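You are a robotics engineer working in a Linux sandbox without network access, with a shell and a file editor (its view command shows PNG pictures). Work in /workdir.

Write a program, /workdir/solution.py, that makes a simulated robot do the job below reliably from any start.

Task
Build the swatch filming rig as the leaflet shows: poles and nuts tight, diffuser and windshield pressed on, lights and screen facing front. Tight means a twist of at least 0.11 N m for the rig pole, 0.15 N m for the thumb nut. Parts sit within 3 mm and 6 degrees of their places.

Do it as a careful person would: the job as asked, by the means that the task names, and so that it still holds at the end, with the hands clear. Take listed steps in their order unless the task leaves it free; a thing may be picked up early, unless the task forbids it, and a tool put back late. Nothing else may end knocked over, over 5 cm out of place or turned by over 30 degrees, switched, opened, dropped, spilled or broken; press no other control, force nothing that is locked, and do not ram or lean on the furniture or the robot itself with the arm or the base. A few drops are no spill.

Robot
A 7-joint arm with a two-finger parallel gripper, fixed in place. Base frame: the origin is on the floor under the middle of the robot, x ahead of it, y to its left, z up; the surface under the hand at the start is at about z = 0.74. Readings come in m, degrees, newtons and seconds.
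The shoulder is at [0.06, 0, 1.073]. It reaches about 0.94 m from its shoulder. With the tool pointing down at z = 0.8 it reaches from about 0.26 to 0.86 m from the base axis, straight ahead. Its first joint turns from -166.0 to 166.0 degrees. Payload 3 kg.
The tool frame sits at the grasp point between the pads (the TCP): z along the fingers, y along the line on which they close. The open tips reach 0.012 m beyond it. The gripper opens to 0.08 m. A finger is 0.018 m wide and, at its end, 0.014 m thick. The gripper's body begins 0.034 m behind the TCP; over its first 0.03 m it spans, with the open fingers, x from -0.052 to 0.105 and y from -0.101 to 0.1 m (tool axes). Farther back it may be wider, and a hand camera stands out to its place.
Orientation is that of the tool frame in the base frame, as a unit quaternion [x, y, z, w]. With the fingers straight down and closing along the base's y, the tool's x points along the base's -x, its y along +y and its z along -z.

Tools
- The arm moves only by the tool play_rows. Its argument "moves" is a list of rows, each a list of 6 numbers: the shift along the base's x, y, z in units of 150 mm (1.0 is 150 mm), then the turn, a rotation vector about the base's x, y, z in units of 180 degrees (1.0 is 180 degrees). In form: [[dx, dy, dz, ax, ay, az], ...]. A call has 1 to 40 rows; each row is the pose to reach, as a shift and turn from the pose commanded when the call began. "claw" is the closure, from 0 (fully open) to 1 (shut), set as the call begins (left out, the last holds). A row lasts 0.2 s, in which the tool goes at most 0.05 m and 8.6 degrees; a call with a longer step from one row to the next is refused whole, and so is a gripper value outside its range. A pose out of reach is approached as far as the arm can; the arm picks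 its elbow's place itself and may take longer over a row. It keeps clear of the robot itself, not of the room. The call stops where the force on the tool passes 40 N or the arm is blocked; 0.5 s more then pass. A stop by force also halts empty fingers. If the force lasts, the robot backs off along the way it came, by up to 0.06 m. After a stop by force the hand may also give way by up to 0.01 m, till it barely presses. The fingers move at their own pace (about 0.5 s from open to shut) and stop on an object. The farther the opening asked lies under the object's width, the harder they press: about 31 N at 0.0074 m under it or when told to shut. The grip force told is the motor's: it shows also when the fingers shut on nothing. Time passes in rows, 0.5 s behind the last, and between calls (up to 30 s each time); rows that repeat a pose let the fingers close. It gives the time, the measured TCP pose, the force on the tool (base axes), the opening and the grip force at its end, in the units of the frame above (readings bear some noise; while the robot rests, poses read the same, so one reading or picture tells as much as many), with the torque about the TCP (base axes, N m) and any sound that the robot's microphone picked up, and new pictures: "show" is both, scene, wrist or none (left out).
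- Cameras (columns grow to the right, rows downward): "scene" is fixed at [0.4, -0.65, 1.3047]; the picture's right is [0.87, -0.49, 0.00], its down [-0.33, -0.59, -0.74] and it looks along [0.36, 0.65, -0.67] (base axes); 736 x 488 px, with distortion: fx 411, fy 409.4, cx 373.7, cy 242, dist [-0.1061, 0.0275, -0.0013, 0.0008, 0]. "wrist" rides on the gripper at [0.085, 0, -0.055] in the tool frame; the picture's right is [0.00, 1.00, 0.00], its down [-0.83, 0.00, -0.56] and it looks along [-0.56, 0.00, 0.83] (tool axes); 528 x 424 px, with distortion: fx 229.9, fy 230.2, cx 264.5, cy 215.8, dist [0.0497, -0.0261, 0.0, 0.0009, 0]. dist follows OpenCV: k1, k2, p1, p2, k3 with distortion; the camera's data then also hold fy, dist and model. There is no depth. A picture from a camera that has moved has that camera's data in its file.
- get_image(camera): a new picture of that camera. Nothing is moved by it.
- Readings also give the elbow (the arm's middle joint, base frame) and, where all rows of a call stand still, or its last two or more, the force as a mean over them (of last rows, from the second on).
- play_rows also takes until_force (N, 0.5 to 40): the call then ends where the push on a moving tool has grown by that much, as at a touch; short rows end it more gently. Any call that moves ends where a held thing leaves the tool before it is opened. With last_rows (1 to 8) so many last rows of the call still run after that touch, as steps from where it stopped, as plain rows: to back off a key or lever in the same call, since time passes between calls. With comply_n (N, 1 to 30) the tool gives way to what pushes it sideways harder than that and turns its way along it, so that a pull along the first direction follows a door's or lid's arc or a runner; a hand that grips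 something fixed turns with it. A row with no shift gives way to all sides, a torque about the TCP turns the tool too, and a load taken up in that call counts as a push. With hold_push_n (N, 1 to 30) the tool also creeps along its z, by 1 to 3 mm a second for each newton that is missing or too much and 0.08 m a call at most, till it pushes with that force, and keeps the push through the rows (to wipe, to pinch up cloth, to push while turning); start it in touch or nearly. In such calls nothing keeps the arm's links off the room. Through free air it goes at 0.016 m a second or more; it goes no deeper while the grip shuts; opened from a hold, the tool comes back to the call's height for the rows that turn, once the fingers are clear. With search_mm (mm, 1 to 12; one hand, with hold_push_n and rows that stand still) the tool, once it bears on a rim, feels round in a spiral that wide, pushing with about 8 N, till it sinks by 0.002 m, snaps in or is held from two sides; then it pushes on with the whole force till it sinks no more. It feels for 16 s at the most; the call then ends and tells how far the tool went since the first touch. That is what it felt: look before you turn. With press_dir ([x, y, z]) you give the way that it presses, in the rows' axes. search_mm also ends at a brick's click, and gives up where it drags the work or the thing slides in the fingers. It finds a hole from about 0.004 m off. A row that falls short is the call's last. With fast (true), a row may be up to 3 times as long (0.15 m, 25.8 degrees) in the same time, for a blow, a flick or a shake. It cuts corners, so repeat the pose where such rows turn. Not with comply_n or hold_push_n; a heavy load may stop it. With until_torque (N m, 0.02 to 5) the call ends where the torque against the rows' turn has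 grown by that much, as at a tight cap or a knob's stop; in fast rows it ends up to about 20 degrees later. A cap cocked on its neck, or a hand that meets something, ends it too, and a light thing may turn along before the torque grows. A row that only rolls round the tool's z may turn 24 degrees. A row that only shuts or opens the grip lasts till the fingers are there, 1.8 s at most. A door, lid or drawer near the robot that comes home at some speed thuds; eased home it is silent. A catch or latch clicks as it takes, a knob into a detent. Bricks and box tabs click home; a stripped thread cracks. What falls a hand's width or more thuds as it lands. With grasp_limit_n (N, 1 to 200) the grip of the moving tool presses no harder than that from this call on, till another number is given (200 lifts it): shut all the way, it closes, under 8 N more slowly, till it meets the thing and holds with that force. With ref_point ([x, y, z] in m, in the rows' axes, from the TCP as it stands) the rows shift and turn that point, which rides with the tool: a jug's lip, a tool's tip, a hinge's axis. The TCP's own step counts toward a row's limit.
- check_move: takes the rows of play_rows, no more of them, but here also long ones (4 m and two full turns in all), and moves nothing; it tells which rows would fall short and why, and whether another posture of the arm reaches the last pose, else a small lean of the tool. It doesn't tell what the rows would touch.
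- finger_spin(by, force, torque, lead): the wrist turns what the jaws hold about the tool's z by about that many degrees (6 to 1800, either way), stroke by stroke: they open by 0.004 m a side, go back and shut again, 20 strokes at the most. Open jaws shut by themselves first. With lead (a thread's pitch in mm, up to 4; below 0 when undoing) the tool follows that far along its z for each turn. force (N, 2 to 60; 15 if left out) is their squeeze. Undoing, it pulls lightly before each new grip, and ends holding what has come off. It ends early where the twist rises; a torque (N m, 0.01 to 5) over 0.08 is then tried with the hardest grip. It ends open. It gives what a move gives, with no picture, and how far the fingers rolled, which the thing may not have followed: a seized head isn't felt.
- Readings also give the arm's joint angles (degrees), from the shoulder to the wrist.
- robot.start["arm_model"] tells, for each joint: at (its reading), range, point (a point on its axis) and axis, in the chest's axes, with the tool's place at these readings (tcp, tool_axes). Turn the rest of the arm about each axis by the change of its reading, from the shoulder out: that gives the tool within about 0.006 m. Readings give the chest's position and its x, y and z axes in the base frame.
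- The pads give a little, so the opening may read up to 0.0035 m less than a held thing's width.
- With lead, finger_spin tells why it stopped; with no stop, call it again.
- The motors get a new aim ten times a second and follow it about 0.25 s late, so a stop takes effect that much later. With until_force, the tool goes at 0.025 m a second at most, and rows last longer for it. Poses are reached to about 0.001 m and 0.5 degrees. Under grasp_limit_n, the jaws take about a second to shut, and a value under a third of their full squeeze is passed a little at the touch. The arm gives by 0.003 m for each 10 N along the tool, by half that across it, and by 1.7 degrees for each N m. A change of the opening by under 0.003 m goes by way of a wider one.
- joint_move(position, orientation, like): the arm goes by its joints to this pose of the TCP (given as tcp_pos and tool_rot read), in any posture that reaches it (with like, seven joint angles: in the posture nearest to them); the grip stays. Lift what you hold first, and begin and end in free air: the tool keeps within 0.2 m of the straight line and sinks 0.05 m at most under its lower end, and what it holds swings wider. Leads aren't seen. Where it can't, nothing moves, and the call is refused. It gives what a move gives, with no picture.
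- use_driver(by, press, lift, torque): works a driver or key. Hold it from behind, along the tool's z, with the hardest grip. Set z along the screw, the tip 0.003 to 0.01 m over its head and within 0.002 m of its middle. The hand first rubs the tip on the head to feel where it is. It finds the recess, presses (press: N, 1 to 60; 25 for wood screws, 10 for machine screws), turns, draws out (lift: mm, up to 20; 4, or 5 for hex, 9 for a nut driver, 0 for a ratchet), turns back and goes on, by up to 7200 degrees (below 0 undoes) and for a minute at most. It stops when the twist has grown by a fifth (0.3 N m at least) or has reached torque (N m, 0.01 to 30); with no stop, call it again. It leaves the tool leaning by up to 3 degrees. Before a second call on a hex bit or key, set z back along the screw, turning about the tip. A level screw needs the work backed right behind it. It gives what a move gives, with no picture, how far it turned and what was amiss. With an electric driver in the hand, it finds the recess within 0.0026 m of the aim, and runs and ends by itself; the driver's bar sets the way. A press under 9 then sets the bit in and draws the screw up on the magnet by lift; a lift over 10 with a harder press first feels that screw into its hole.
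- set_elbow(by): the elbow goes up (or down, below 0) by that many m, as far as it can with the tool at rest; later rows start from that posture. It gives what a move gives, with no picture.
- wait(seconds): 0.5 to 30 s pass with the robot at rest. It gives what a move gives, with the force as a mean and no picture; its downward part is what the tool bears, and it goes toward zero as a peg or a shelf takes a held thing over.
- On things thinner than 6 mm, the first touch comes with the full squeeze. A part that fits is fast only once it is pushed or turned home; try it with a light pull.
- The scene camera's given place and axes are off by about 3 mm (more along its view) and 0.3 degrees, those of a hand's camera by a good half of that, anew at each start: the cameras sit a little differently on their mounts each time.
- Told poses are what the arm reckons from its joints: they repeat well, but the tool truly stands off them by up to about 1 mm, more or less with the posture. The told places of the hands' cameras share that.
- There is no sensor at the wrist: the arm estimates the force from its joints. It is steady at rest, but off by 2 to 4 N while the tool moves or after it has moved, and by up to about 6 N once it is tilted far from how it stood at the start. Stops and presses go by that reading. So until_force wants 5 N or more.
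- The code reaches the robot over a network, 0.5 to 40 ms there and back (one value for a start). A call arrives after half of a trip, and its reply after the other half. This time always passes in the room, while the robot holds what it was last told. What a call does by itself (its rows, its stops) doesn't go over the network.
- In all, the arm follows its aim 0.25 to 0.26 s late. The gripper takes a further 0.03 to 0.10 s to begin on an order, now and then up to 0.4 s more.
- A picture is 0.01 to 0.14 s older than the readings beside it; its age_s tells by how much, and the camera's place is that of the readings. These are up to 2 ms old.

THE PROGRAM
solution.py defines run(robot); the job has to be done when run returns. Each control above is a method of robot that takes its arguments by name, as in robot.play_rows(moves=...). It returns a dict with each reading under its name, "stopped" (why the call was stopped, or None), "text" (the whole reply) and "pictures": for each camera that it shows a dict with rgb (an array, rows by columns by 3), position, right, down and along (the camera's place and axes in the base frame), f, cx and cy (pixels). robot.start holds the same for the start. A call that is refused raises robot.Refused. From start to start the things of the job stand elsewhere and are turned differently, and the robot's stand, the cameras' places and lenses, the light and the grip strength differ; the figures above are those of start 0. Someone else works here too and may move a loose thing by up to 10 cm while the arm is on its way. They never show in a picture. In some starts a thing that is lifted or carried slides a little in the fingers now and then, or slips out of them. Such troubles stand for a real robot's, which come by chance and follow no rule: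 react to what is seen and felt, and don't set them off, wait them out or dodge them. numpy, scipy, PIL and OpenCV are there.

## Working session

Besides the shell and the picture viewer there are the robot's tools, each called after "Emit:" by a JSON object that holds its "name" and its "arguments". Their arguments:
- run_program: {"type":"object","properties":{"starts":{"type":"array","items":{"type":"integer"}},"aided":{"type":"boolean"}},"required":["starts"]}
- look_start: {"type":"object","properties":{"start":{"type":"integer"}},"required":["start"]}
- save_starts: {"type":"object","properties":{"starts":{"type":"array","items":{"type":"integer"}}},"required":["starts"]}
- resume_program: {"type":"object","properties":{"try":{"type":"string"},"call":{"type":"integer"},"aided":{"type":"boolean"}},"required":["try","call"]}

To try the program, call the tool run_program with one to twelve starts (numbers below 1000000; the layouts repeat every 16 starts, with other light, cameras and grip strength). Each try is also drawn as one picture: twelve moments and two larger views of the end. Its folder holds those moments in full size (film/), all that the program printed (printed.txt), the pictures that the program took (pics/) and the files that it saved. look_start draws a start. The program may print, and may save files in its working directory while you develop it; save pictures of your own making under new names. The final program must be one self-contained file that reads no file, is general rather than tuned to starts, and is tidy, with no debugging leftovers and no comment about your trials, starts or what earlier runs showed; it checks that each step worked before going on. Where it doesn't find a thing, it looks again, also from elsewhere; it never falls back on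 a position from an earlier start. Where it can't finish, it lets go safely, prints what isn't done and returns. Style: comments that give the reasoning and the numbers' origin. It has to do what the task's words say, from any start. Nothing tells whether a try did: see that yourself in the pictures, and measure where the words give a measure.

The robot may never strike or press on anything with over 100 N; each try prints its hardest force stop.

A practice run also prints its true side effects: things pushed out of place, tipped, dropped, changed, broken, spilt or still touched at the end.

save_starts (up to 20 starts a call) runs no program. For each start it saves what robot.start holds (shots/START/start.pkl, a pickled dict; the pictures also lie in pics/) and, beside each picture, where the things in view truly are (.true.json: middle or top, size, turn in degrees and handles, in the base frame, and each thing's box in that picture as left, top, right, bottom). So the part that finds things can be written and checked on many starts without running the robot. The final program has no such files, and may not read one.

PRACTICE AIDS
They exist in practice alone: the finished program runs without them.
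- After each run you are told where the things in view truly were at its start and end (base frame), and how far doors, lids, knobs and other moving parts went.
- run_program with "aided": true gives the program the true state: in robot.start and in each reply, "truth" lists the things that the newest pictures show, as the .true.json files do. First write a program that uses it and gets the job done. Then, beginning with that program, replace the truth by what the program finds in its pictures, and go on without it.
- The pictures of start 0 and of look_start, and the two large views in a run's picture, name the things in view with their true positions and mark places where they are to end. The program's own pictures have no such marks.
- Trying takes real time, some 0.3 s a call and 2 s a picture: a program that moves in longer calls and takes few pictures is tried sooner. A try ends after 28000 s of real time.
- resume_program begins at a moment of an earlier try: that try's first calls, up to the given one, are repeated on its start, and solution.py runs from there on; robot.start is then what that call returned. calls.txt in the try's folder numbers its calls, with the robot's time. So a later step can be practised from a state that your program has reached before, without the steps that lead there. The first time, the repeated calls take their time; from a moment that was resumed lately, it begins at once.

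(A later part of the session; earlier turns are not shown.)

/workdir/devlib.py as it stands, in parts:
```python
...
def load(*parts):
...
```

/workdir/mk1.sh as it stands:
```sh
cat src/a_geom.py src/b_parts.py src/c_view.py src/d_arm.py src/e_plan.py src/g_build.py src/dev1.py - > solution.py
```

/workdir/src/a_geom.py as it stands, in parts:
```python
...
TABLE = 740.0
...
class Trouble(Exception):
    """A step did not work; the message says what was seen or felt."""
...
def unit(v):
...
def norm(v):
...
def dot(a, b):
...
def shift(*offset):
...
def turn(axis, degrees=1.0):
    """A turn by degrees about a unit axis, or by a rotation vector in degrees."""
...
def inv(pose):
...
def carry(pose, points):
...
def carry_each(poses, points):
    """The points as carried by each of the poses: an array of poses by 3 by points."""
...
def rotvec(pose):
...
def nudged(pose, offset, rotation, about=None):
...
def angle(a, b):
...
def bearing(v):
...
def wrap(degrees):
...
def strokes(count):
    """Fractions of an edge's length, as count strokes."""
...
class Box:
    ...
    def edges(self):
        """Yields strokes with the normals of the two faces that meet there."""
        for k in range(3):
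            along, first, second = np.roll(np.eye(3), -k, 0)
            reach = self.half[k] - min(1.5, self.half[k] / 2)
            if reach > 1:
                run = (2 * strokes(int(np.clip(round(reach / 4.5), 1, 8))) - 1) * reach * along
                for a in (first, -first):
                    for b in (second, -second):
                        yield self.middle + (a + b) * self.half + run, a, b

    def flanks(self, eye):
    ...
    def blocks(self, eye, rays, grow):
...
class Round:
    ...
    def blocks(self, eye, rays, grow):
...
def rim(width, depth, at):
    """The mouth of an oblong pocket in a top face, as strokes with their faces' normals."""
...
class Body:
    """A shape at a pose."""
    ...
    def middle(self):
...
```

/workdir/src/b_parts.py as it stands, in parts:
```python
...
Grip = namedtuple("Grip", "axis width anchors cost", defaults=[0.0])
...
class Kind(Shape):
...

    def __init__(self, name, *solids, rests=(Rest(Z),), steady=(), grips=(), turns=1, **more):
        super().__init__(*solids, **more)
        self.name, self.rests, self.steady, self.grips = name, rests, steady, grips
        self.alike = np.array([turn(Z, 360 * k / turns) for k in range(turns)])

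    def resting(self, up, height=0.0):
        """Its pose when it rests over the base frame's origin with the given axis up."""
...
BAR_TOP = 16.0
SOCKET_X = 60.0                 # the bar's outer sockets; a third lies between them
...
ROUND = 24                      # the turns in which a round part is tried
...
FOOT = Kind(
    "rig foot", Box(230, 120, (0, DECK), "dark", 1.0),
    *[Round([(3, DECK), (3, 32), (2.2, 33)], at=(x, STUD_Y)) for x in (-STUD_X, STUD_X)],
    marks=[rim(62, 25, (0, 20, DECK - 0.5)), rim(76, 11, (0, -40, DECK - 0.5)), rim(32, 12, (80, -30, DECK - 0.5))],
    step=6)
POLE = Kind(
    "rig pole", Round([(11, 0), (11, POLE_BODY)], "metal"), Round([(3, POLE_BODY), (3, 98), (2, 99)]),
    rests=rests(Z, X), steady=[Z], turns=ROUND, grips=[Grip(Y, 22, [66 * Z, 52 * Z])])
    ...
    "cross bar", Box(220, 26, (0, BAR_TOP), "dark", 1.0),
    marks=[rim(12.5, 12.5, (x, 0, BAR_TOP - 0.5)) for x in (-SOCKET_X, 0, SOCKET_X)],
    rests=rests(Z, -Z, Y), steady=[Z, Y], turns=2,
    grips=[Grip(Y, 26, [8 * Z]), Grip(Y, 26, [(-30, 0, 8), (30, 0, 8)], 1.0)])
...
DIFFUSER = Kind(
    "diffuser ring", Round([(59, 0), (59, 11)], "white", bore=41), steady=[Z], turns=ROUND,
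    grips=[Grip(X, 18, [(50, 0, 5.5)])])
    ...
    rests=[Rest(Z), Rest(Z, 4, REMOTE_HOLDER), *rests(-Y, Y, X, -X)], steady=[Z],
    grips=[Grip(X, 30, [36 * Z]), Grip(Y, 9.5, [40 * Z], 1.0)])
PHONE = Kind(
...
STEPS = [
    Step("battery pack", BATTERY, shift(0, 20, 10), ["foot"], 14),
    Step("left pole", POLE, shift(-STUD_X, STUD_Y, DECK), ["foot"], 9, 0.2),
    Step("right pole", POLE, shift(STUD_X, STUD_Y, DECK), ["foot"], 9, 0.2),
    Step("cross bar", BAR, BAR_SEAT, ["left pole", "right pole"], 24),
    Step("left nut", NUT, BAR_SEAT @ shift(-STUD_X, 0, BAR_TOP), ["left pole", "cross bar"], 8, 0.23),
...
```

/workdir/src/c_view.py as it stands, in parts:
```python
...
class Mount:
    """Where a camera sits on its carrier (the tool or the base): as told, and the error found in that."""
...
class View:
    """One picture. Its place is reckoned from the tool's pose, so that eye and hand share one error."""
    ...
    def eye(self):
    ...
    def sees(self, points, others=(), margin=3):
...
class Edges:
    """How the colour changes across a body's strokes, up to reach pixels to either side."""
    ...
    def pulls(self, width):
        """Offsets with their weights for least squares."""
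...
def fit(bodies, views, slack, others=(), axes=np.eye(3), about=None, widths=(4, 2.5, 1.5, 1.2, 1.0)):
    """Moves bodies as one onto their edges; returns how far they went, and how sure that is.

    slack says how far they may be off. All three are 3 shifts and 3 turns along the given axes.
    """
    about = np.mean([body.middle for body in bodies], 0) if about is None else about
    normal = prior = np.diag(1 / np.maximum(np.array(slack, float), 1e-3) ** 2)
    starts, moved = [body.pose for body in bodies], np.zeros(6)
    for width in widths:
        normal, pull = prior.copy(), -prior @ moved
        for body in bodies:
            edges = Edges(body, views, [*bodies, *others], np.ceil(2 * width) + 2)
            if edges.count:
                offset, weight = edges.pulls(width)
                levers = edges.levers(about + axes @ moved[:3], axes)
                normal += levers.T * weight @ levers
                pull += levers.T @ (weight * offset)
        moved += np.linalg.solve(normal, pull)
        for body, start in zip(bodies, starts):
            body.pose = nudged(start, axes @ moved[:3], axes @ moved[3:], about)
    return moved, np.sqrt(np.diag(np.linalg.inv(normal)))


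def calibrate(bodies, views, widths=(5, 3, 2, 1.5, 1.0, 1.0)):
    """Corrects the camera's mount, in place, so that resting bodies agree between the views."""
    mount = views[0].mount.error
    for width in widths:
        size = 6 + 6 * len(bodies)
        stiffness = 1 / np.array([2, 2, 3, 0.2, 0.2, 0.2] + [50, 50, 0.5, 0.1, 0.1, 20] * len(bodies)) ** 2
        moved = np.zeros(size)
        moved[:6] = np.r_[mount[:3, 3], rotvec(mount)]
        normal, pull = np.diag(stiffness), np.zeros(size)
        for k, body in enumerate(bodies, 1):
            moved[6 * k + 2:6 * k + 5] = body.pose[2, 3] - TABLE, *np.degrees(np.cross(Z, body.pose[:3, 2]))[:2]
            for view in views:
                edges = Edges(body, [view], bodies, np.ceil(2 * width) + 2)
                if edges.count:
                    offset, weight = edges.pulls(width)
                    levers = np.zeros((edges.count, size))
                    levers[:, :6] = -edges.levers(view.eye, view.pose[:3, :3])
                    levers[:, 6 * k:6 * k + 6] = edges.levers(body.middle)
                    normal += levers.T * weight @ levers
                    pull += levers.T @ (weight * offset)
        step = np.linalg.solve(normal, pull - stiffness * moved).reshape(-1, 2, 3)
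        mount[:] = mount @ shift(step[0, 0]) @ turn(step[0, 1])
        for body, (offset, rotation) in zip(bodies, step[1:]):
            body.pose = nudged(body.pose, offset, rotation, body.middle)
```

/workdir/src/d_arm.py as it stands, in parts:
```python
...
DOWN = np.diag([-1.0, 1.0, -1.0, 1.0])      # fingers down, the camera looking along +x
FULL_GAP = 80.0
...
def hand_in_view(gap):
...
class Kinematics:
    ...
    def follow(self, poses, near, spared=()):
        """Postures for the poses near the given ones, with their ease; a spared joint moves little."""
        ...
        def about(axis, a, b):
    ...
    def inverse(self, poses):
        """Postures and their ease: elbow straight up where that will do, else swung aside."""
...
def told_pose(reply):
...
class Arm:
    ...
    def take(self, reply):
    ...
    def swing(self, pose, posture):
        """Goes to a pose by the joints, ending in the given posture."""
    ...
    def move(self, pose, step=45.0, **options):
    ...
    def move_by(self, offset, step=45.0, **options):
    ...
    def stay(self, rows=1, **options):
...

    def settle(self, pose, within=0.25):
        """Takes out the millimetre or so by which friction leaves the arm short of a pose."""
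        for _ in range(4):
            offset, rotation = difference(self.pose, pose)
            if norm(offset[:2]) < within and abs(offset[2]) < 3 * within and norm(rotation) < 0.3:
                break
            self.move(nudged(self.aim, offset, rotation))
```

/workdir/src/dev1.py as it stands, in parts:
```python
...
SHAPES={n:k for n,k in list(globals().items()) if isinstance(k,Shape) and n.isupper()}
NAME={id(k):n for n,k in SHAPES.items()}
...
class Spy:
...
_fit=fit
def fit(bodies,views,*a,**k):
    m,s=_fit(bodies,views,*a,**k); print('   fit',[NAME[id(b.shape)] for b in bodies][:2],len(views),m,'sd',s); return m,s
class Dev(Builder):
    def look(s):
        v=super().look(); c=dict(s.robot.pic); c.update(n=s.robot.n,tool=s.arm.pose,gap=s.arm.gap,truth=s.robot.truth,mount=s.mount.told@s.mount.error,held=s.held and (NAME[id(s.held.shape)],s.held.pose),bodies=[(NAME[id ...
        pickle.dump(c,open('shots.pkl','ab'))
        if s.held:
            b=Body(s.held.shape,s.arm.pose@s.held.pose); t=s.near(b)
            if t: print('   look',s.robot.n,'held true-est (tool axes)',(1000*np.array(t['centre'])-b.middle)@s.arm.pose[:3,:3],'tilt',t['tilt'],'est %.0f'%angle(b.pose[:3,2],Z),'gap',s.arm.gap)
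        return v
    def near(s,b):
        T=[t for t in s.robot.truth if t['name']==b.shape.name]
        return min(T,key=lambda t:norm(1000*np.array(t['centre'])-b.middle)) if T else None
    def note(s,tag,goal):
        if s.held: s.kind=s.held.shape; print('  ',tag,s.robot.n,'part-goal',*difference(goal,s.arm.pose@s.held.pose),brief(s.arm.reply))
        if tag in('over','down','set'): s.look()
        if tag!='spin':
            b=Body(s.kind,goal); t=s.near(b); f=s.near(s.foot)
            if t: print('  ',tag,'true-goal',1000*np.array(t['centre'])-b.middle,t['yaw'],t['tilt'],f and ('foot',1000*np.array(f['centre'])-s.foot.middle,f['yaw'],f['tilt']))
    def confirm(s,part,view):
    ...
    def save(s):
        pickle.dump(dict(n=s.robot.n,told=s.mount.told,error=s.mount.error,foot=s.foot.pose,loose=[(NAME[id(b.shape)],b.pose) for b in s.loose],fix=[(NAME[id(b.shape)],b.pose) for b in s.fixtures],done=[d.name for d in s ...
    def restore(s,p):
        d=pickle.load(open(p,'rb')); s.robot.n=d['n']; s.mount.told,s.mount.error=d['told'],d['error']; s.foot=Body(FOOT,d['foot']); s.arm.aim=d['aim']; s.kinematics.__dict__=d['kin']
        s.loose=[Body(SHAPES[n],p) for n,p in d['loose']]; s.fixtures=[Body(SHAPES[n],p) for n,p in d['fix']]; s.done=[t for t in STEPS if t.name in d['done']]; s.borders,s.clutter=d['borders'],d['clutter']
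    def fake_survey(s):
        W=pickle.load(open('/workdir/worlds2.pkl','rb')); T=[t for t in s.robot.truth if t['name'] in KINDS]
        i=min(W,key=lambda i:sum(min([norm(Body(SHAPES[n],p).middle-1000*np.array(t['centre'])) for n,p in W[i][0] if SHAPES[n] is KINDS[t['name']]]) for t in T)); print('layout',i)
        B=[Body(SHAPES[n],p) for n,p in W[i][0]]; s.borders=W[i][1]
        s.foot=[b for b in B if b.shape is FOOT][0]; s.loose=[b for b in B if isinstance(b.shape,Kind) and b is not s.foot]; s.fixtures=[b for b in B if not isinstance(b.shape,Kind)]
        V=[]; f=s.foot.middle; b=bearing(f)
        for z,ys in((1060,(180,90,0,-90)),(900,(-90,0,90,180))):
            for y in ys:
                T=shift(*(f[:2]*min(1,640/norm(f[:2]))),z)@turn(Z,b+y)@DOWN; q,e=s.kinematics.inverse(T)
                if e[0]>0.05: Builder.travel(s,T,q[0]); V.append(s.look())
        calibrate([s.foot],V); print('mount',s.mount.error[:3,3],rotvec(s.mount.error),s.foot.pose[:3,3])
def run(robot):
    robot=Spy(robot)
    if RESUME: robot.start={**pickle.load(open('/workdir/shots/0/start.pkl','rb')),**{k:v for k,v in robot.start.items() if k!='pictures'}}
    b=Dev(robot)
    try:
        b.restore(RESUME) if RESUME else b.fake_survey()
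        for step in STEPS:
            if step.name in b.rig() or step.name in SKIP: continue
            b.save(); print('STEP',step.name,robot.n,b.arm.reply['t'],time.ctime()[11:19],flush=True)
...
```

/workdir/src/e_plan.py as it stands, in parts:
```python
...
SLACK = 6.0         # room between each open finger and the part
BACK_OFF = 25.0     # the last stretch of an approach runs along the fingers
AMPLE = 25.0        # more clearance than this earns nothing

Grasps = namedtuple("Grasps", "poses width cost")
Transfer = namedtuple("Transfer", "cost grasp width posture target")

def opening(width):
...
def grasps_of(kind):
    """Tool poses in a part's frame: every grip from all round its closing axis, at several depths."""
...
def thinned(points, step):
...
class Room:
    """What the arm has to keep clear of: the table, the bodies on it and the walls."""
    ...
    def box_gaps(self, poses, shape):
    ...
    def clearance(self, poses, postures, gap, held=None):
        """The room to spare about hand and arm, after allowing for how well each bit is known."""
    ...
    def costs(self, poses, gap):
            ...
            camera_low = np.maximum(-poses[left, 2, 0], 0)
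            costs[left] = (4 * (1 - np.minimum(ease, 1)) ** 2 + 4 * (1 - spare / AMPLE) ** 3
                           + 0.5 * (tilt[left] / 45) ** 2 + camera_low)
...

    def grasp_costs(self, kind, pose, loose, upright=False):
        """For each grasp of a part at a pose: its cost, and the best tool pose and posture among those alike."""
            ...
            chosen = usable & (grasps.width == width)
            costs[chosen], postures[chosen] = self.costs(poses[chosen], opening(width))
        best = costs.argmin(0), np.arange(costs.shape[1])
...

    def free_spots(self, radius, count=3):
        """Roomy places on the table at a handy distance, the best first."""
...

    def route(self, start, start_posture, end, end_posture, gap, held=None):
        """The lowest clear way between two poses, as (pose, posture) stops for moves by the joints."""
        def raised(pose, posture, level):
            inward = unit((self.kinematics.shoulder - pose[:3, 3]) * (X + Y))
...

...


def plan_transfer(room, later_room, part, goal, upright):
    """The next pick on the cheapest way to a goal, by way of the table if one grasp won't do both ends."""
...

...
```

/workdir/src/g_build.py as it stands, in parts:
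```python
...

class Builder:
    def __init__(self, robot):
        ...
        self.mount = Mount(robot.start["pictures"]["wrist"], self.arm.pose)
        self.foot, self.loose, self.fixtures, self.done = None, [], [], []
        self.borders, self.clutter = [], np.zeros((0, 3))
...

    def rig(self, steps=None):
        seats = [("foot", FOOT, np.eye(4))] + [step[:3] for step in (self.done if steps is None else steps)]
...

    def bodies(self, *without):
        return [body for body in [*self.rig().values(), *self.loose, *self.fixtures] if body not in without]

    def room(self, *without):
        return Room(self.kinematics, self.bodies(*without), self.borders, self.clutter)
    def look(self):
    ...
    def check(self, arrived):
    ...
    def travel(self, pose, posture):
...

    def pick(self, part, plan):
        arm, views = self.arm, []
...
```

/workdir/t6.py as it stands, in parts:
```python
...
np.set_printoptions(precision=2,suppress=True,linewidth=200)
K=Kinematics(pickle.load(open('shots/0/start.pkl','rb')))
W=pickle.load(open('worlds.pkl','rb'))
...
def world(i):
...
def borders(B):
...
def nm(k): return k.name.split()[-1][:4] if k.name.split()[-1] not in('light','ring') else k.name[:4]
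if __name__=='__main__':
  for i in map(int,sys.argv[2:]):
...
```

Emit:
{"name": "run_program", "arguments": {"starts": [4], "aided": true}}

```text
start 4: the program ran to its end; ended at 247 s after 245 calls; force stops 0; side effects: none; picture: runs/013_start4/film.png
truly, at the start (base frame, m): rig foot middle [0.47, 0.153, 0.756], turned -19.0 degrees; cross bar middle [0.543, 0.43, 0.748], turned -154.0 degrees; ring light middle [0.455, 0.565, 0.749], turned -37.0 degrees; microphone middle [0.77, 0.351, 0.774], turned 130.0 degrees; fill light middle [0.702, 0.274, 0.781], turned -62.0 degrees; colour filter middle [0.716, 0.417, 0.769], turned -50.0 degrees; shutter remote middle [0.6, 0.344, 0.765], turned -56.0 degrees; battery pack middle [0.696, 0.044, 0.757], turned -75.0 degrees; phone middle [0.898, 0.299, 0.819], turned -67.0 degrees; rig pole middle [0.282, 0.427, 0.789], turned -30.0 degrees; rig pole middle [0.303, 0.694, 0.789], turned -76.0 degrees; thumb nut middle [0.592, 0.293, 0.747], turned -68.0 degrees; thumb nut middle [0.607, 0.233, 0.747], turned 92.0 degrees; diffuser ring middle [0.205, 0.558, 0.745], turned -162.0 degrees; foam windshield middle [0.702, 0.135, 0.757], turned 107.0 degrees
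truly, at the end (base frame, m): rig foot middle [0.47, 0.153, 0.756], turned -19.0 degrees; cross bar middle [0.543, 0.43, 0.748], turned -154.0 degrees; ring light middle [0.455, 0.565, 0.749], turned -37.0 degrees; microphone middle [0.77, 0.351, 0.774], turned 130.0 degrees; fill light middle [0.702, 0.274, 0.781], turned -62.0 degrees; colour filter middle [0.716, 0.417, 0.769], turned -50.0 degrees; shutter remote middle [0.6, 0.344, 0.765], turned -56.0 degrees; battery pack middle [0.696, 0.044, 0.757], turned -75.0 degrees; phone middle [0.898, 0.299, 0.819], turned -67.0 degrees; rig pole middle [0.282, 0.427, 0.789], turned -30.0 degrees; rig pole middle [0.303, 0.694, 0.789], turned -76.0 degrees; thumb nut middle [0.592, 0.293, 0.747], turned -68.0 degrees; thumb nut middle [0.607, 0.233, 0.747], turned 92.0 degrees; diffuser ring middle [0.205, 0.558, 0.745], turned -162.0 degrees; foam windshield middle [0.702, 0.135, 0.757], turned 107.0 degrees; parts block middle [0.69, 0.299, 0.749], turned -62.0 degrees
.1  0.  -0.3] [-0.1  0.2  0.4] [-0.2  0.2  0.3] [-0.3  0.4  0.4]
from [1. 0. 0.] descend [ 0.3  0.5 -0.3] [-0.2  0.4  0.1] [-0.3  0.1 -0.3] [-0.2  0.3  0.4] [-0.1  0.2 -0.4]
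from [-1. -0. -0.] descend [-0.2 -0.1  0.2] [-0.1  0.2  0.3] [0.  0.  0.2] [ 0.1 -0.2  0.2] [0.1 0.1 0.2]
from [0. 1. 0.] dither [ 0.   0.6 -0.3] [ 0.  -0.3  0. ] [ 0.5 -0.2  0.4]
from [-0. -1. -0.] dither [-0.1  0.1  0.1] [ 0.2 -0.1 -0.1] [-0.3  0.1  0. ]
from [1. 0. 0.] dither [-0.3 -0.2  0. ] [ 0.2 -0.1 -0.3] [ 0.4 -0.2  0. ]
from [-1. -0. -0.] dither [0.1 0.  0. ] [ 0.1 -0.1  0.1] [-0.5  0.5  0.1]
from [0. 1. 0.] long [0.4 0.4 0.4] [-0.3  0.4 -0.4] [ 0.3  0.4 -0.4] [0.1 0.5 0.2]
from [-0. -1. -0.] long [-0.3  0.4 -0.2] [ 0.2  0.1 -0.3] [0.3 0.4 0.6] [ 0.2 -0.   0.2]
from [1. 0. 0.] long [0.2 0.4 0. ] [ 0.   0.1 -0.2] [0.1 0.  0. ] [-0.2  0.2 -0.1]
from [-1. -0. -0.] long [-0.1 -0.4 -0.5] [ 0.3 -0.3  0.2] [ 0.4 -0.3 -0.1] [ 0.2 -0.3  0. ]
R 650 arrive [ 0.6 -0.  -0.3]
steps 1 [-0.2 -0.5  0.2 -0.2 -0.5 -0.7  0.2  0.5 -0.1  0.2  0.5  0.3  0.7  0.1  0.4  0.7 -0.1  0.3  0.6 -0.6 -0.2 -0.5 -0.8  0.  -0.3 -0.6  0.4 -0. ]
steps 0 [-0.5 -0.1 -0.4 -0.7  0.2 -0.1 -0.4 -0.1  0.2  0.5 -0.1  0.2  0.5 -0.5 -0.2  0.1  0.4 -0.   0.3  0.6  0.1 -0.2 -0.5 -0.  -0.2 -0.5  0.  -0.3]
wait [0.  0.3 0.1] [0.1 0.3 0.1] [0.1 0.3 0.1] [0.1 0.3 0.1]
from [0. 1. 0.] descend [0.2 0.1 0.2] [ 0.3  0.3 -0.2] [0.  0.1 0.4] [ 0.5  0.3 -0.4] [ 0.5  0.4 -0.2]
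from [-0. -1. -0.] descend [0.  0.3 0.1] [0.  0.3 0.1] [-0.2  0.1  0.5] [ 0.   0.2 -0.2] [0.  0.6 0. ]
from [1. 0. 0.] descend [0.  0.1 0. ] [ 0.   0.  -0.3] [0.  0.1 0.4] [0.1 0.3 0.1] [0.4 0.2 0. ]
from [-1. -0. -0.] descend [-0.1 -0.1 -0.4] [0.  0.2 0.1] [-0.1  0.1 -0.2] [-0.1  0.3  0.2] [0.3 0.2 0.3]
from [0. 1. 0.] dither [0.1 0.5 0.4] [0.2 0.3 0.3] [-0.1  0.1 -0.1]
from [-0. -1. -0.] dither [ 0.3 -0.   0.2] [ 0.  -0.3  0.1] [ 0.  -0.2 -0.4]
from [1. 0. 0.] dither [-0.1 -0.1  0.3] [-0.2 -0.2  0. ] [0.  0.2 0.1]
from [-1. -0. -0.] dither [ 0.2 -0.   0. ] [ 0.1 -0.1  0. ] [ 0.3 -0.1 -0.1]
from [0. 1. 0.] long [ 0.5 -0.2  0. ] [ 0.  -0.2  0.2] [ 0.1 -0.1  0.3] [0.1 0.1 0. ]
from [-0. -1. -0.] long [-0.1 -0.   0.2] [ 0.2  0.1 -0.4] [ 0.4  0.2 -0.1] [ 0.2  0.1 -0.1]
from [1. 0. 0.] long [-0.2  0.3 -0.7] [-0.3  0.2 -0.4] [-0.3  0.3  0.4] [-0.3  0.4  0.2]
from [-1. -0. -0.] long [-0.4 -0.2  0.1] [-0.2  0.1  0.4] [-0.1  0.1 -0.4] [ 0.   0.2 -0.3]
t: 245.7 | p: [0.5001, 0.0003, 0.9998] | F: [1.0, -0.1, -0.9] | mean force: [0.91, -0.11, -1.19] | gap: 0.0303
246.6 15.5
```

```bash
cd /workdir && head -16 runs/013_start4/printed.txt | sed 's/  */ /g'
```

```text
R 450 arrive [-0.3 0.1 0.1]
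steps 1 [-0.1 -0.4 0.3 -0.1 -0.4 0.2 -0.1 0.2 -0.5 -0.2 0.1 0.4 -0.2 0.2 0.5 -0.1 0.6 -0.3 0. 0.3 -0.3 0.3 -0.1 -0.4 -0.7 0.3 -0. -0.3]
steps 0 [-0.2 -0.5 -0.3 -0.7 0.1 -0.2 -0.5 -0.2 0.1 0.4 -0.2 0.1 0.4 -0.1 0.2 0.5 0.8 -0.1 0.2 0.5 -0.5 -0.7 0.2 -0.1 -0.4 0.3 0. -0.3]
wait [ 0.3 -0.5 0. ] [ 0.3 -0.4 0. ] [ 0.3 -0.4 0. ] [ 0.3 -0.4 0. ]
from [0. 1. 0.] descend [ 0.2 0.6 -0.1] [ 0.2 -0.2 0. ] [ 0. -0.1 0.4] [ 0.1 0.1 -0.2] [ 0.3 0.1 -0.4]
from [-0. -1. -0.] descend [ 0.4 0. -0.4] [-0.1 0. -0.3] [-0.1 0.2 0.4] [-0.2 0.2 0.3] [-0.3 0.4 0.4]
from [1. 0. 0.] descend [ 0.3 0.5 -0.3] [-0.2 0.4 0.1] [-0.3 0.1 -0.3] [-0.2 0.3 0.4] [-0.1 0.2 -0.4]
from [-1. -0. -0.] descend [-0.2 -0.1 0.2] [-0.1 0.2 0.3] [0. 0. 0.2] [ 0.1 -0.2 0.2] [0.1 0.1 0.2]
from [0. 1. 0.] dither [ 0. 0.6 -0.3] [ 0. -0.3 0. ] [ 0.5 -0.2 0.4]
from [-0. -1. -0.] dither [-0.1 0.1 0.1] [ 0.2 -0.1 -0.1] [-0.3 0.1 0. ]
from [1. 0. 0.] dither [-0.3 -0.2 0. ] [ 0.2 -0.1 -0.3] [ 0.4 -0.2 0. ]
from [-1. -0. -0.] dither [0.1 0. 0. ] [ 0.1 -0.1 0.1] [-0.5 0.5 0.1]
from [0. 1. 0.] long [0.4 0.4 0.4] [-0.3 0.4 -0.4] [ 0.3 0.4 -0.4] [0.1 0.5 0.2]
from [-0. -1. -0.] long [-0.3 0.4 -0.2] [ 0.2 0.1 -0.3] [0.3 0.4 0.6] [ 0.2 -0. 0.2]
from [1. 0. 0.] long [0.2 0.4 0. ] [ 0. 0.1 -0.2] [0.1 0. 0. ] [-0.2 0.2 -0.1]
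from [-1. -0. -0.] long [-0.1 -0.4 -0.5] [ 0.3 -0.3 0.2] [ 0.4 -0.3 -0.1] [ 0.2 -0.3 0. ]
```

```bash
cd /workdir && sh mk1.sh <<'E'
def run(robot):
    robot=Spy(robot); b=Dev(robot); b.fake_survey(); a=b.arm; K=b.kinematics
    T=shift(*b.foot.middle[:2],850)@DOWN; a.swing(T,K.inverse(T)[0][0])
    def m():
        v=b.look(); v.carrier=a.aim; f=Body(FOOT,b.foot.pose)
        return np.r_[(a.pose-a.aim)[:2,3],-_fit([f],[v],(3,3,0,0,0,0))[0][:2],(1000*robot.pic['position']-carry(a.aim,(85,0,-55)))[:2]]
    for ax in(1,0):
        o=[]
        for k in [1]*6+[-1]*8:
            a.move_by(0.3*k*np.eye(3)[ax]); o.append(m())
        print('steps',ax); print(np.array(o).T[ax::2])
    o=[]
    for d in (Y,-Y,X,-X)*3:
        a.move(shift(10*d)@T); a.move(T,5); o.append(m())
    print(np.array(o).T)
E
```

```text
(no output)
```

Emit:
{"name": "run_program", "arguments": {"starts": [4], "aided": true}}

```text
start 4: the program ran to its end; ended at 72 s after 109 calls; force stops 0; side effects: none; picture: runs/014_start4/film.png
truly, at the start (base frame, m): rig foot middle [0.47, 0.153, 0.756], turned -19.0 degrees; cross bar middle [0.543, 0.43, 0.748], turned -154.0 degrees; ring light middle [0.455, 0.565, 0.749], turned -37.0 degrees; microphone middle [0.77, 0.351, 0.774], turned 130.0 degrees; fill light middle [0.702, 0.274, 0.781], turned -62.0 degrees; colour filter middle [0.716, 0.417, 0.769], turned -50.0 degrees; shutter remote middle [0.6, 0.344, 0.765], turned -56.0 degrees; battery pack middle [0.696, 0.044, 0.757], turned -75.0 degrees; phone middle [0.898, 0.299, 0.819], turned -67.0 degrees; rig pole middle [0.282, 0.427, 0.789], turned -30.0 degrees; rig pole middle [0.303, 0.694, 0.789], turned -76.0 degrees; thumb nut middle [0.592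, 0.293, 0.747], turned -68.0 degrees; thumb nut middle [0.607, 0.233, 0.747], turned 92.0 degrees; diffuser ring middle [0.205, 0.558, 0.745], turned -162.0 degrees; foam windshield middle [0.702, 0.135, 0.757], turned 107.0 degrees
truly, at the end (base frame, m): rig foot middle [0.47, 0.153, 0.756], turned -19.0 degrees; cross bar middle [0.543, 0.43, 0.748], turned -154.0 degrees; ring light middle [0.455, 0.565, 0.749], turned -37.0 degrees; microphone middle [0.77, 0.351, 0.774], turned 130.0 degrees; fill light middle [0.702, 0.274, 0.781], turned -62.0 degrees; colour filter middle [0.716, 0.417, 0.769], turned -50.0 degrees; shutter remote middle [0.6, 0.344, 0.765], turned -56.0 degrees; battery pack middle [0.696, 0.044, 0.757], turned -75.0 degrees; phone middle [0.898, 0.299, 0.819], turned -67.0 degrees; rig pole middle [0.282, 0.427, 0.789], turned -30.0 degrees; thumb nut middle [0.592, 0.293, 0.747], turned -68.0 degrees; thumb nut middle [0.607, 0.233, 0.747], turned 92.0 degrees; diffuser ring middle [0.205, 0.558, 0.745], turned -162.0 degrees; foam windshield middle [0.702, 0.135, 0.757], turned 107.0 degrees; parts block middle [0.69, 0.299, 0.749], turned -62.0 degrees; remote rest middle [0.829, 0.144, 0.748], turned -45.0 degrees
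layout 4
mount [1.28 1.15 2.46] [-0.26  0.21  0.12] [469.24 152.9  740.04]
steps 1
[[-0.69 -0.99  0.11 -0.29 -0.59 -0.09  0.11  0.41 -0.29  0.11  0.41  0.71  0.01  0.41]
 [ 0.04 -0.27  0.43  0.09 -0.17  0.17  0.39  0.7   0.03  0.36  0.64  0.96  0.24  0.57]
 [-1.49 -1.79 -1.19 -1.49 -1.79 -1.59 -1.29 -0.99 -1.59 -1.29 -0.99 -0.59 -1.29 -0.89]]
steps 0
[[ 0.36  0.06 -0.24 -0.14 -0.44  0.16  0.36  0.66 -0.14  0.16  0.46 -0.14  0.46  0.06]
 [ 0.   -0.29 -0.58 -0.31 -0.61 -0.3  -0.02  0.26 -0.35 -0.09  0.2  -0.37  0.24 -0.04]
 [-0.74 -1.04 -1.34 -1.14 -1.44 -1.04 -0.74 -0.44 -1.24 -0.94 -0.64 -1.14 -0.64 -0.94]]
[[ 0.16 -0.14 -0.24  0.06  0.16  0.36 -0.34  0.06  0.06 -0.24 -0.04 -0.34]
 [ 0.21 -0.19 -0.09 -0.29 -0.19  0.21  0.01 -0.19  0.01  0.51  0.01 -0.59]
 [ 0.29 -0.21  0.2   0.12  0.47  0.52 -0.05  0.18  0.2  -0.17  0.35 -0.03]
 [ 0.53  0.24  0.28  0.01  0.18  0.11 -0.05  0.08  0.29  0.59  0.3  -0.23]
 [-0.94 -1.34 -1.14 -0.84 -0.74 -0.44 -1.24 -0.84 -0.94 -1.24 -0.94 -1.14]
 [-0.49 -0.59 -0.49 -0.79 -0.59 -0.39 -0.69 -0.49 -0.59 -0.09 -0.49 -0.89]]
```

```bash
cd /workdir && python3 - <<'E'
def sub(p,*pairs):
    s=open(p).read()
    for a,b in zip(pairs[::2],pairs[1::2]):
        if isinstance(a,tuple):
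            i=s.index(a[0]); j=s.index(a[1],i) if a[1] else len(s); s=s[:i]+b+s[j:]
        else:
            assert s.count(a)==1,(p,a,s.count(a)); s=s.replace(a,b)
    open(p,'w').write(s)
open('ed.py','w').write('''def sub(p,*pairs):
    p='/workdir/src/'+p+'.py'; s=open(p).read()
    for a,b in zip(pairs[::2],pairs[1::2]):
        if isinstance(a,tuple):
            i=s.index(a[0]); j=s.index(a[1],i) if a[1] else len(s); s=s[:i]+b+s[j:]
        else:
            assert s.count(a)==1,(p,a,s.count(a)); s=s.replace(a,b)
    open(p,'w').write(s)
''')
E
python3 - <<'E'
from ed import sub
sub('a_geom','''            reach = self.half[k] - min(1.5, self.half[k] / 2)
            if reach > 1:
                run = (2 * strokes(int(np.clip(round(reach / 4.5), 1, 8))) - 1) * reach * along
                for a in (first, -first):
                    for b in (second, -second):
                        yield self.middle + (a + b) * self.half + run, a, b
''','''            reach = self.half[k] - min(1.5, self.half[k] / 2)
            run = (2 * strokes(int(np.clip(round(reach / 4.5), 1, 8))) - 1) * reach * along
            for a, b in itertools.product((first, -first), (second, -second)):
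                yield self.middle + (a + b) * self.half + run, a, b
''')
sub('d_arm',('\n    def settle',None),'')
sub('b_parts','shift(0, 20, 10), ["foot"], 14','shift(0, 20, 12), ["foot"], 12',
 "marks=[rim(12.5, 12.5, (x, 0, BAR_TOP - 0.5)) for x in (-SOCKET_X, 0, SOCKET_X)],",
 """marks=[rim(12.5, 12.5, (x, 0, BAR_TOP - 0.5)) for x in (-SOCKET_X, 0, SOCKET_X)],
    rough=[(shift(by * Y), 66) for by in (-20, 20)],""",
 "grips=[Grip(X, 30, [36 * Z]),","rough=[(turn(Z, by), 32) for by in (-40, -20, 20, 40)], grips=[Grip(X, 30, [36 * Z]),",
 "grips=(), turns=1, **more","grips=(), rough=(), turns=1, **more",
 "self.name, self.rests, self.steady, self.grips = name, rests, steady, grips","self.name, self.rests, self.steady, self.grips, self.rough = name, rests, steady, grips, rough")
sub('c_view',('    about = np.mean([body.middle','def calibrate'),'''    about = np.mean([body.middle for body in bodies], 0) if about is None else about
    normal = prior = np.diag(1 / np.maximum(np.array(slack, float), 1e-3) ** 2)
    starts, moved = [body.pose for body in bodies], np.zeros(6)
    for width in widths:
        normal, pull = prior.copy(), -prior @ moved
        for view in views:
            sums = np.zeros((6, 7))
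            for body in bodies:
                edges = Edges(body, [view], [*bodies, *others], np.ceil(2 * width) + 2)
                if edges.count:
                    offset, weight = edges.pulls(width)
                    levers = edges.levers(about + axes @ moved[:3], axes)
                    sums += levers.T * weight @ np.c_[levers, offset]
            # However many edges a picture has, it tells no more than is known of its camera's pose.
            doubt = np.repeat([0.15 + norm(view.eye - about) / 1000, 0.07], 3) ** 2
            sums = np.linalg.solve(np.eye(6) + sums[:, :6] * doubt, sums)
            normal, pull = normal + sums[:, :6], pull + sums[:, 6]
        moved += np.linalg.solve(normal, pull)
        for body, start in zip(bodies, starts):
            body.pose = nudged(start, axes @ moved[:3], axes @ moved[3:], about)
    return moved, normal


''')
sub('e_plan','"cost grasp width posture target")','"cost grasp width nudge gap posture target")',
 'def grasp_costs(self, kind, pose, loose, upright=False):','def grasp_costs(self, kind, pose, loose, upright=False, span=0):',
 'self.costs(poses[chosen], opening(width))','self.costs(poses[chosen], opening(max(width, span)))',
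 ('    def route(','        def raised'),'''    def viewpoint(self, target, views, gap, others, elevations=(35, 55)):
        """The tool pose and posture from which a look at some points adds most to the given views."""
        last, middle = views[-1], target.mean(0)
        eye = carry(inv(last.carrier), last.eye)
        sideways = unit(np.cross(middle - self.kinematics.shoulder, Z))
        poses = np.array([
            shift(middle - distance * (turn(Z, yaw) @ turn(Y, elevation))[:3, 0]) @ turn(sideways, outward)
            @ turn(Z, yaw + askew) @ turn(Y, min(elevation - 45, 0)) @ DOWN @ shift(-eye)
            for distance, elevation, yaw, askew, outward
            in itertools.product((150, 200, 260, 340), elevations, range(0, 360, 20), (-25, 0, 25), (0, 25))])

        def knowledge(eyes):
            rays = unit(eyes - middle)
            return (np.eye(3) - rays[:, None] * rays[..., None]) / (100 + norm(eyes - middle))[:, None, None] ** 2

        eyes = carry_each(poses, eye[None])[..., 0]
        known = knowledge(np.array([view.eye for view in views])).sum(0)
        shown = last.sees(carry(last.carrier, carry_each(inv(poses), target).transpose(0, 2, 1)), margin=15).mean(1)
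        costs = np.log(np.trace(inv(known + knowledge(eyes)), axis1=1, axis2=2)) + 4 * (1 - shown)
        postures, ease = self.kinematics.inverse(poses)
        costs += 2 * (1 - np.minimum(ease, 1)) ** 2 + np.abs(postures[:, 4]) / 200
        best = np.inf, None
        for k in np.argsort(costs):
            if costs[k] < best[0] and ease[k] > 0.2 and self.clearance(poses[[k]], postures[[k]], gap)[0] >= AMPLE:
                hidden = np.any([other.blocks(eyes[k], target + 5 * unit(eyes[k] - target), 0) for other in others], 0)
                best = min(best, (costs[k] + 4 * hidden.mean(), k))
        return None if best[1] is None else (poses[best[1]], postures[best[1]])

    def route(self, start, start_posture, end, end_posture, gap, held=None):
        """The lowest clear way between two poses, as (pose, posture) stops for moves by the joints."""
''',('def plan_transfer',None),'''def plan_transfer(room, later_room, part, goal, upright, aside=False):
    """The next pick on the cheapest way to a goal.

    That way leads over the table if one grasp won't do for both ends, or if the part is only to
    be put aside until later_room has come about.
    """
    kind, regrasp = part.shape, 3.0
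    grasps = grasps_of(kind)
    place = later_room.grasp_costs(kind, goal, False, upright)[0]
    picks = [(np.eye(4), 0, *room.grasp_costs(kind, part.pose, True))]
    if picks[0][2].min() > AWKWARD:
        picks += [(by, span, *room.grasp_costs(kind, part.pose @ by, True, span=span)) for by, span in kind.rough]

    def transfers(onward, target):
        for nudge, span, costs, poses, postures in picks[:1 if target is None else None]:
            k = (costs + onward).argmin()
            yield Transfer((costs + onward)[k] + bool(span), inv(part.pose @ nudge) @ poses[k], grasps.width[k],
                           nudge, opening(max(grasps.width[k], span)), postures[k], target)

    best, stages = next(transfers(place + (np.inf if aside else 0), None)), []
    choices = [[part.pose @ nudge for nudge, *_ in picks[1:] if not aside]] + [
        [shift(*spot, 0) @ turn(Z, yaw) @ kind.resting(up)
         for yaw in range(0, 360 // (len(kind.alike) if up[2] else 1), 30)]
        for spot, up in itertools.product(room.free_spots(kind.radius), kind.steady)]
    for poses in choices:
        if best.cost <= min(pick[2].min() for pick in picks) + place.min() + regrasp + 1.5:
            break
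        for pose in poses:
            if room.box_gaps(pose[None], kind)[0].min() > 12:
                down = room.grasp_costs(kind, pose, True)[0]
                again = down if later_room is room else later_room.grasp_costs(kind, pose, True)[0]
                stages.append((pose, down, again, (again + place).min() + regrasp))
        for pose, down, again, onward in stages:
            onward = min(onward, *[(again + other[1]).min() + regrasp + other[3] for other in stages])
            best = min(best, *transfers(down + onward, pose), key=lambda option: option.cost)
    return best
''','AMPLE = 25.0        # more clearance than this earns nothing\n','''AMPLE = 25.0        # more clearance than this earns nothing
AWKWARD = 3.0       # a pick that costs more than this has little room or is near a joint's end
''','4 * (1 - spare / AMPLE) ** 3','4 * (1 - spare / AMPLE) ** 3 + 6 * np.exp(-spare / 3)')
sub('g_build',('    def rig(self','    def room('),'''    def bodies(self, *without):
        return [body for body in [*self.rig.values(), *self.loose, *self.fixtures] if body not in without]

''','self.foot, self.loose, self.fixtures, self.done = None, [], [], []','self.rig, self.loose, self.fixtures, self.rig_views = {}, [], [], []',
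('    def pick(',None),'''    def look_again(self, body, views, **options):
        """One more picture of a body, from another side."""
        target = thinned(body.points, body.shape.radius / 2)
        stop = self.room().viewpoint(target, views, round(self.arm.gap), self.bodies(body), **options)
        if stop:
            self.travel(*stop)
        return self.look()

    def pick(self, part, plan):
        arm = self.arm

        def tool(back=0.0, up=0.0):
            return shift(up * Z) @ part.pose @ plan.nudge @ plan.grasp @ shift(-back * Z)

        def measure(view):
            self.confirm(part, view)
            views.append(view)
            fit([part], views, (3, 3, 0.4, 0, 0, 3 * (len(part.shape.alike) < ROUND)), self.bodies())

        views, foreseen = [], self.look()
        foreseen.carrier, foreseen.covers = tool(BACK_OFF), [Body(hand_in_view(round(arm.gap)), tool(BACK_OFF))]
        measure(self.look_again(part, [foreseen]))
        arm.stay(gap=plan.gap)
        self.travel(tool(BACK_OFF, 50), plan.posture)
        measure(self.look())
        self.move(tool(BACK_OFF), 17)
        measure(self.look())
        arm.move(tool(), 4, until_force=8)
        measure(self.look())
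        arm.move(tool())
        for _ in range(3):
            if arm.stay(2, gap=0, grasp_limit_n=60):
                break
        if not max(plan.width - 4.5, 1.2) < arm.gap < plan.gap - 2 * SLACK + 2 + 6 * (plan.gap == FULL_GAP):
            self.let_go(plan.gap)
            raise Trouble(f"the fingers shut to {arm.gap:.1f} mm on the {part.shape.name}")
        # The pads centre and align the part; it keeps only its errors within their plane.
        error = inv(arm.pose) @ tool()
        self.held = Body(part.shape, shift(error[:3, 3] * (X + Z)) @ turn(rotvec(error) * Y) @ inv(plan.grasp))
        self.width, self.bias = max(plan.width, arm.gap), np.zeros(6)
        self.loose.remove(part)
        self.bias = self.seen_in_hand(self.look())
        self.move(shift(35 * Z) @ arm.aim, 9)

    def seen_in_hand(self, view):
        """By how much the held part seems to be off its place in the hand, in the tool's axes."""
        hand, part = view.covers
        view.covers = [hand]
        moved = fit([Body(part.shape, hand.pose @ self.held.pose)], [view], (2, 0.3, 2, 0.2, 2, 0.2), self.bodies(),
                    hand.pose[:3, :3], hand.pose[:3, 3])[0]
        view.covers = [hand, part]
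        return moved - self.bias

    def let_go(self, gap):
        arm, self.held = self.arm, None
        arm.stay(gap=gap)
        arm.move(arm.aim @ shift(-BACK_OFF * Z), 13)
        views = [self.look()]
        arm.move_by(50 * Z)
        return views + [self.look()]

    def aim_at(self, goal):
        """Of the turns in which the held part fits its goal, the handiest, with the arm's posture."""
        goals = goal @ self.held.shape.alike
        costs, postures = self.room().costs(goals @ inv(self.held.pose), opening(self.width))
        if np.isinf(costs.min()):
            raise Trouble(f"the {self.held.shape.name} can't be placed as it is held")
        return goals[costs.argmin()], postures[costs.argmin()]

    def measure_rig(self):
        """Brings the whole rig into line with the pictures taken since it was last touched."""
        bodies, foot = list(self.rig.values()), self.rig["foot"]
        level = shift(*foot.pose[:2, 3], TABLE) @ turn(Z, bearing(foot.pose[:3, 0])) @ inv(foot.pose)
        for body in bodies:
            body.pose = level @ body.pose
        fit(bodies, self.rig_views, (3, 3, 0.4, 0, 0, 2), self.bodies())

    def insert(self, step):
        arm, foot = self.arm, self.rig["foot"]
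        goal, posture = self.aim_at(foot.pose @ step.seat)
        seat = inv(foot.pose) @ goal
        out = goal[:3, 2] if step.kind is DIFFUSER else Z

        def tool(height):
            return shift(height * out) @ goal @ inv(self.held.pose)

        def height():
            return dot((arm.pose @ self.held.pose - goal)[:3, 3], out)

        self.travel(tool(step.entry + 45), posture)
        views = [self.look()]
        self.move(tool(step.entry + 10))
        views.append(self.look())
        self.seen_in_hand(views[0]), self.seen_in_hand(views[1])
        self.rig_views += views
        self.measure_rig()
        guides = [self.rig[name] for name in step.guides]
        fit(guides, self.rig_views, (0.5, 0.5, 0.1, 0, 0, 0.5), self.bodies(), widths=(1.5, 1.2, 1))
        goal = guides[0].pose @ inv(guides[0].seat) @ seat
        # A part that lands on the rim is tried again a little to the side; sliding it would drag the rig.
        across = np.cross(out, arm.pose[:3, 1])
        for count, (radius, direction) in enumerate(PECKS):
            aside = shift(radius * turn(out, direction)[:3, :3] @ across)
            self.move(aside @ tool(step.entry + 2.5), 4)
            arm.move(aside @ tool(-6), 1.2, until_force=6)
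            self.check(True)
            self.note("down", goal)
            if height() < step.entry - 1.3:
                break
        else:
            raise Trouble(f"the {step.name} stopped {height():.1f} mm short of its seat")
        if step.torque:
            self.screw(step, goal)
        elif step.kind is not DIFFUSER:
            arm.move_by(-(height() + 6) * out, 1.2, until_force=10)
            self.note("home", goal)
        self.rig_views = self.let_go(opening(self.width))
        self.note("left", goal)
        part = self.rig[step.name] = Body(step.kind, goal)
        part.seat = seat
        self.rig_views.append(self.look_again(part, self.rig_views))
        self.measure_rig()
        fit([Body(step.kind, part.pose)], self.rig_views, (2, 2, 2, 2, 2, 2), self.bodies(part))

    def screw(self, step, goal):
        arm = self.arm
        for by in (100, 100, 40) * (step.name == "left pole") + (1500,) * 6:
            arm.take(self.robot.finger_spin(by=by, force=20, torque=step.torque, lead=1.0))
            arm.aim = arm.pose
            self.note("spin", goal)
            if arm.reply["stopped"]:
                break

    def set_down(self, target):
        arm, kind = self.arm, self.held.shape
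        target, posture = self.aim_at(target)
        tool = target @ inv(self.held.pose)
        self.travel(shift(45 * Z) @ tool, posture)
        self.seen_in_hand(self.look())
        self.move(shift(8 * Z) @ tool, 15)
        arm.move_by(-8.5 * Z, 1, until_force=5)
        self.note("set", target)
        self.loose.append(Body(kind, target))
        self.let_go(opening(self.width))

    def do(self, step):
        while step.name not in self.rig:
            goal = self.rig["foot"].pose @ step.seat
            parts = [part for part in self.loose if part.shape is step.kind]
            plans = [plan_transfer(room, room, part, goal, bool(step.torque))
                     for part in parts for room in [self.room(part)]]
            part, plan = min(zip(parts, plans), key=lambda option: option[1].cost)
            if np.isinf(plan.cost):
                raise Trouble(f"the hand can't get at the {step.name} or its place")
            self.pick(part, plan)
            self.insert(step) if plan.target is None else self.set_down(plan.target)
''','class Builder:','''PECKS = [(0, 0)] + [(0.9, by) for by in (0, 180, 60, 240, 120, 300)] + [
    (1.8, by + back) for by in (0, 30, 150, 60, 120, 90) for back in (0, 180)]


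class Builder:''')
sub('dev1',"len(views),m,'sd',s)","len(views),m,'sd',np.sqrt(np.diag(inv(s))))",
'class Dev(Builder):\n','class Dev(Builder):\n    foot=property(lambda s:s.rig.get("foot"))\n',
"foot=s.foot.pose,","rig={n:(NAME[id(b.shape)],b.pose,b.seat) for n,b in s.rig.items()},","done=[d.name for d in s.done],","",
"s.foot=Body(FOOT,d['foot']); s.arm.aim=d['aim']; s.kinematics.__dict__=d['kin']","s.arm.aim=d['aim']; s.kinematics.__dict__=d['kin']\n        for n,(k,p,q) in d['rig'].items(): s.rig[n]=Body(SHAPES[k],p); s.rig[n].seat=q",
"s.done=[t for t in STEPS if t.name in d['done']]; ","",
"s.foot=[b for b in B if b.shape is FOOT][0];","s.rig['foot']=[b for b in B if b.shape is FOOT][0]; s.foot.seat=np.eye(4);",
"calibrate([s.foot],V);","calibrate([s.foot],V); s.rig_views=V[-4:];","b.rig() or","b.rig or",
"if tag in('over','down','set'): s.look()","if tag in('home','down','set'): s.look()\n        if tag=='spin': print('   ',s.arm.joints,s.arm.reply['grip_force'])")
E
sh mk1.sh </dev/null; cat > t9.py <<'E'
import sys,time; sys.argv=['x']
exec(open('/workdir/t6.py').read().replace("__name__=='__main__'","0"))
st=pickle.load(open('shots/0/start.pkl','rb')); T=told_pose(st); m=Mount(st['pictures']['wrist'],T)
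B=world(2); R=Room(K,B,borders(B))
for b in B[:8]:
    T=shift(b.middle+40*Z)@turn(Z,bearing(b.middle))@DOWN
    v=View(st['pictures']['wrist'],m,T,[Body(hand_in_view(34),T)]); t=time.time()
    P,q=R.viewpoint(thinned(b.points,b.shape.radius/2),[v],34,[o for o in B if o is not b]); e=carry(P,(85,0,-55))-b.middle
    print(getattr(b.shape,'name',''),norm(e).round(),angle(e,Z).round(),wrap(bearing(-e)-bearing(b.middle)).round(),q.round(),round(time.time()-t,1))
B=world(3); R=Room(K,B,borders(B)); f=B[0].pose; print(B[0].shape.name)
g=f@STEPS[1].seat; P=g@POLE.alike@shift(0,0,69)@DOWN; print(g[:3,3]); q,e=K.inverse(P); print(e,q[e.argmax()])
E
python3 t9.py
```

```text
rig foot 187.0 38.0 141.0 [  38.   29.    0.  114.   -0.   37. -117.] 0.2
cross bar 148.0 39.0 141.0 [  39.   64.    0.   56.   -0.   60. -166.] 0.2
ring light 156.0 43.0 164.0 [  58.   64.    0.   57.   -0.   59. -162.] 0.2
microphone 148.0 35.0 169.0 [  54.   19.    0.  133.   -0.   28. -166.] 0.2
fill light 150.0 35.0 175.0 [  25.   42.   -0.   89.   -0.   48. -175.] 0.6
 197.0 56.0 -145.0 [  34.   61.   -0.   58.   -0.   71. -181.] 0.5
colour filter 145.0 35.0 -88.0 [28. 69.  0. 51. -0. 35. 88.] 1.4
 255.0 36.0 111.0 [  22.   63.    0.   56.    4.   36. -145.] 1.1
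rig foot
[ 328.48 -107.23  763.5 ]
[0.49 0.49 0.47 0.46 0.47 0.48 0.48 0.49 0.49 0.46 0.49 0.49 0.48 0.48 0.49 0.49 0.47 0.49 0.48 0.48 0.49 0.49 0.46 0.49] [  10.82   15.8   -39.35  145.69 -154.89  -24.01    0.36]
```

```bash
cd /workdir && python3 - <<'E'
import sys,time; sys.argv=['x']
exec(open('/workdir/t6.py').read().replace("__name__=='__main__'","0"))
for r in(200,250,289,330,370):
    P=shift(60+r,0,833)@DOWN; print(r,*K.follow(P,np.array([0,25,0,85,0,60,0.]),spared=2),*K.follow(P,np.array([0,10,0,150,0,20,0.]),spared=2),*K.inverse(P))
E
```

```text
200 [[ -0.02 -99.     0.01 174.     0.04  79.2   -0.06]] [-1.] [[ -0.01 -99.     0.02 174.     0.06  79.21  -0.05]] [-1.] [[ -70.8     9.27   81.97  163.08  149.02  -18.05 -139.21]] [0.75]
250 [[  0.02 -17.5    0.   174.     0.14  14.13  -0.13]] [-1.] [[  0.02 -17.5    0.01 174.     0.15  14.13  -0.14]] [-1.] [[ -44.36   12.32   52.64  153.42  152.19  -21.31 -146.19]] [0.65]
289 [[  0.02  -8.05  -0.   174.     0.15  12.46  -0.15]] [-1.] [[  0.02  -8.05   0.   174.     0.15  12.46  -0.15]] [-1.] [[ -37.5    16.75   45.37  146.29  150.54  -24.64 -146.19]] [0.46]
330 [[  0.01  -2.57  -0.   168.48   0.13  14.11  -0.13]] [0.55] [[  0.01  -2.57   0.   168.48   0.13  14.11  -0.14]] [0.55] [[102.18  16.87 -89.04 164.92  49.91  22.29 -34.53]] [0.8]
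370 [[  0.01   2.27   0.   161.45   0.11  16.3   -0.12]] [1.25] [[  0.     2.27   0.   161.45   0.11  16.3   -0.12]] [1.25] [[  0.01   2.27  -0.   161.45   0.11  16.3   -0.12]] [1.25]
```

```bash
cd /workdir && python3 - <<'E'
from ed import sub
sub('e_plan',('        def knowledge(eyes):','        eyes = carry'),'''        def knowledge(eyes):
            # Left and right edges check each other, so a picture tells most about the sideways direction.
            level = unit(np.cross(eyes - middle, Z))
            axes = np.stack([level, np.cross(level, unit(eyes - middle)) / 2.5], 2)
            return axes @ axes.transpose(0, 2, 1) / (100 + norm(eyes - middle))[:, None, None] ** 2

''',"np.log(np.trace(inv(known + knowledge(eyes)), axis1=1, axis2=2))","np.log(np.einsum(\"nii->n\", inv(known + knowledge(eyes))[:, :2, :2]))")
E
sh mk1.sh </dev/null; python3 t9.py | head -8
```

```text
rig foot 183.0 36.0 -93.0 [ 41.  27.   0. 116.   0.  36.  76.] 0.2
cross bar 146.0 38.0 103.0 [  41.   59.    0.   66.   -0.   55. -124.] 0.2
ring light 142.0 36.0 -109.0 [58. 64.  0. 57.  0. 59. 98.] 0.2
microphone 149.0 36.0 89.0 [ 53.  23.  -0. 126.  -0.  31. -62.] 0.2
fill light 150.0 35.0 96.0 [ 25.  49.  -0.  78.  -0.  53. -70.] 0.8
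 200.0 56.0 -85.0 [ 36.  45.  -1.  90. -13.  47. 105.] 0.5
colour filter 145.0 35.0 -88.0 [28. 69.  0. 51. -0. 35. 88.] 1.5
 197.0 37.0 71.0 [ 26.  60.   0.  64.   1.  31. -75.] 1.2
```

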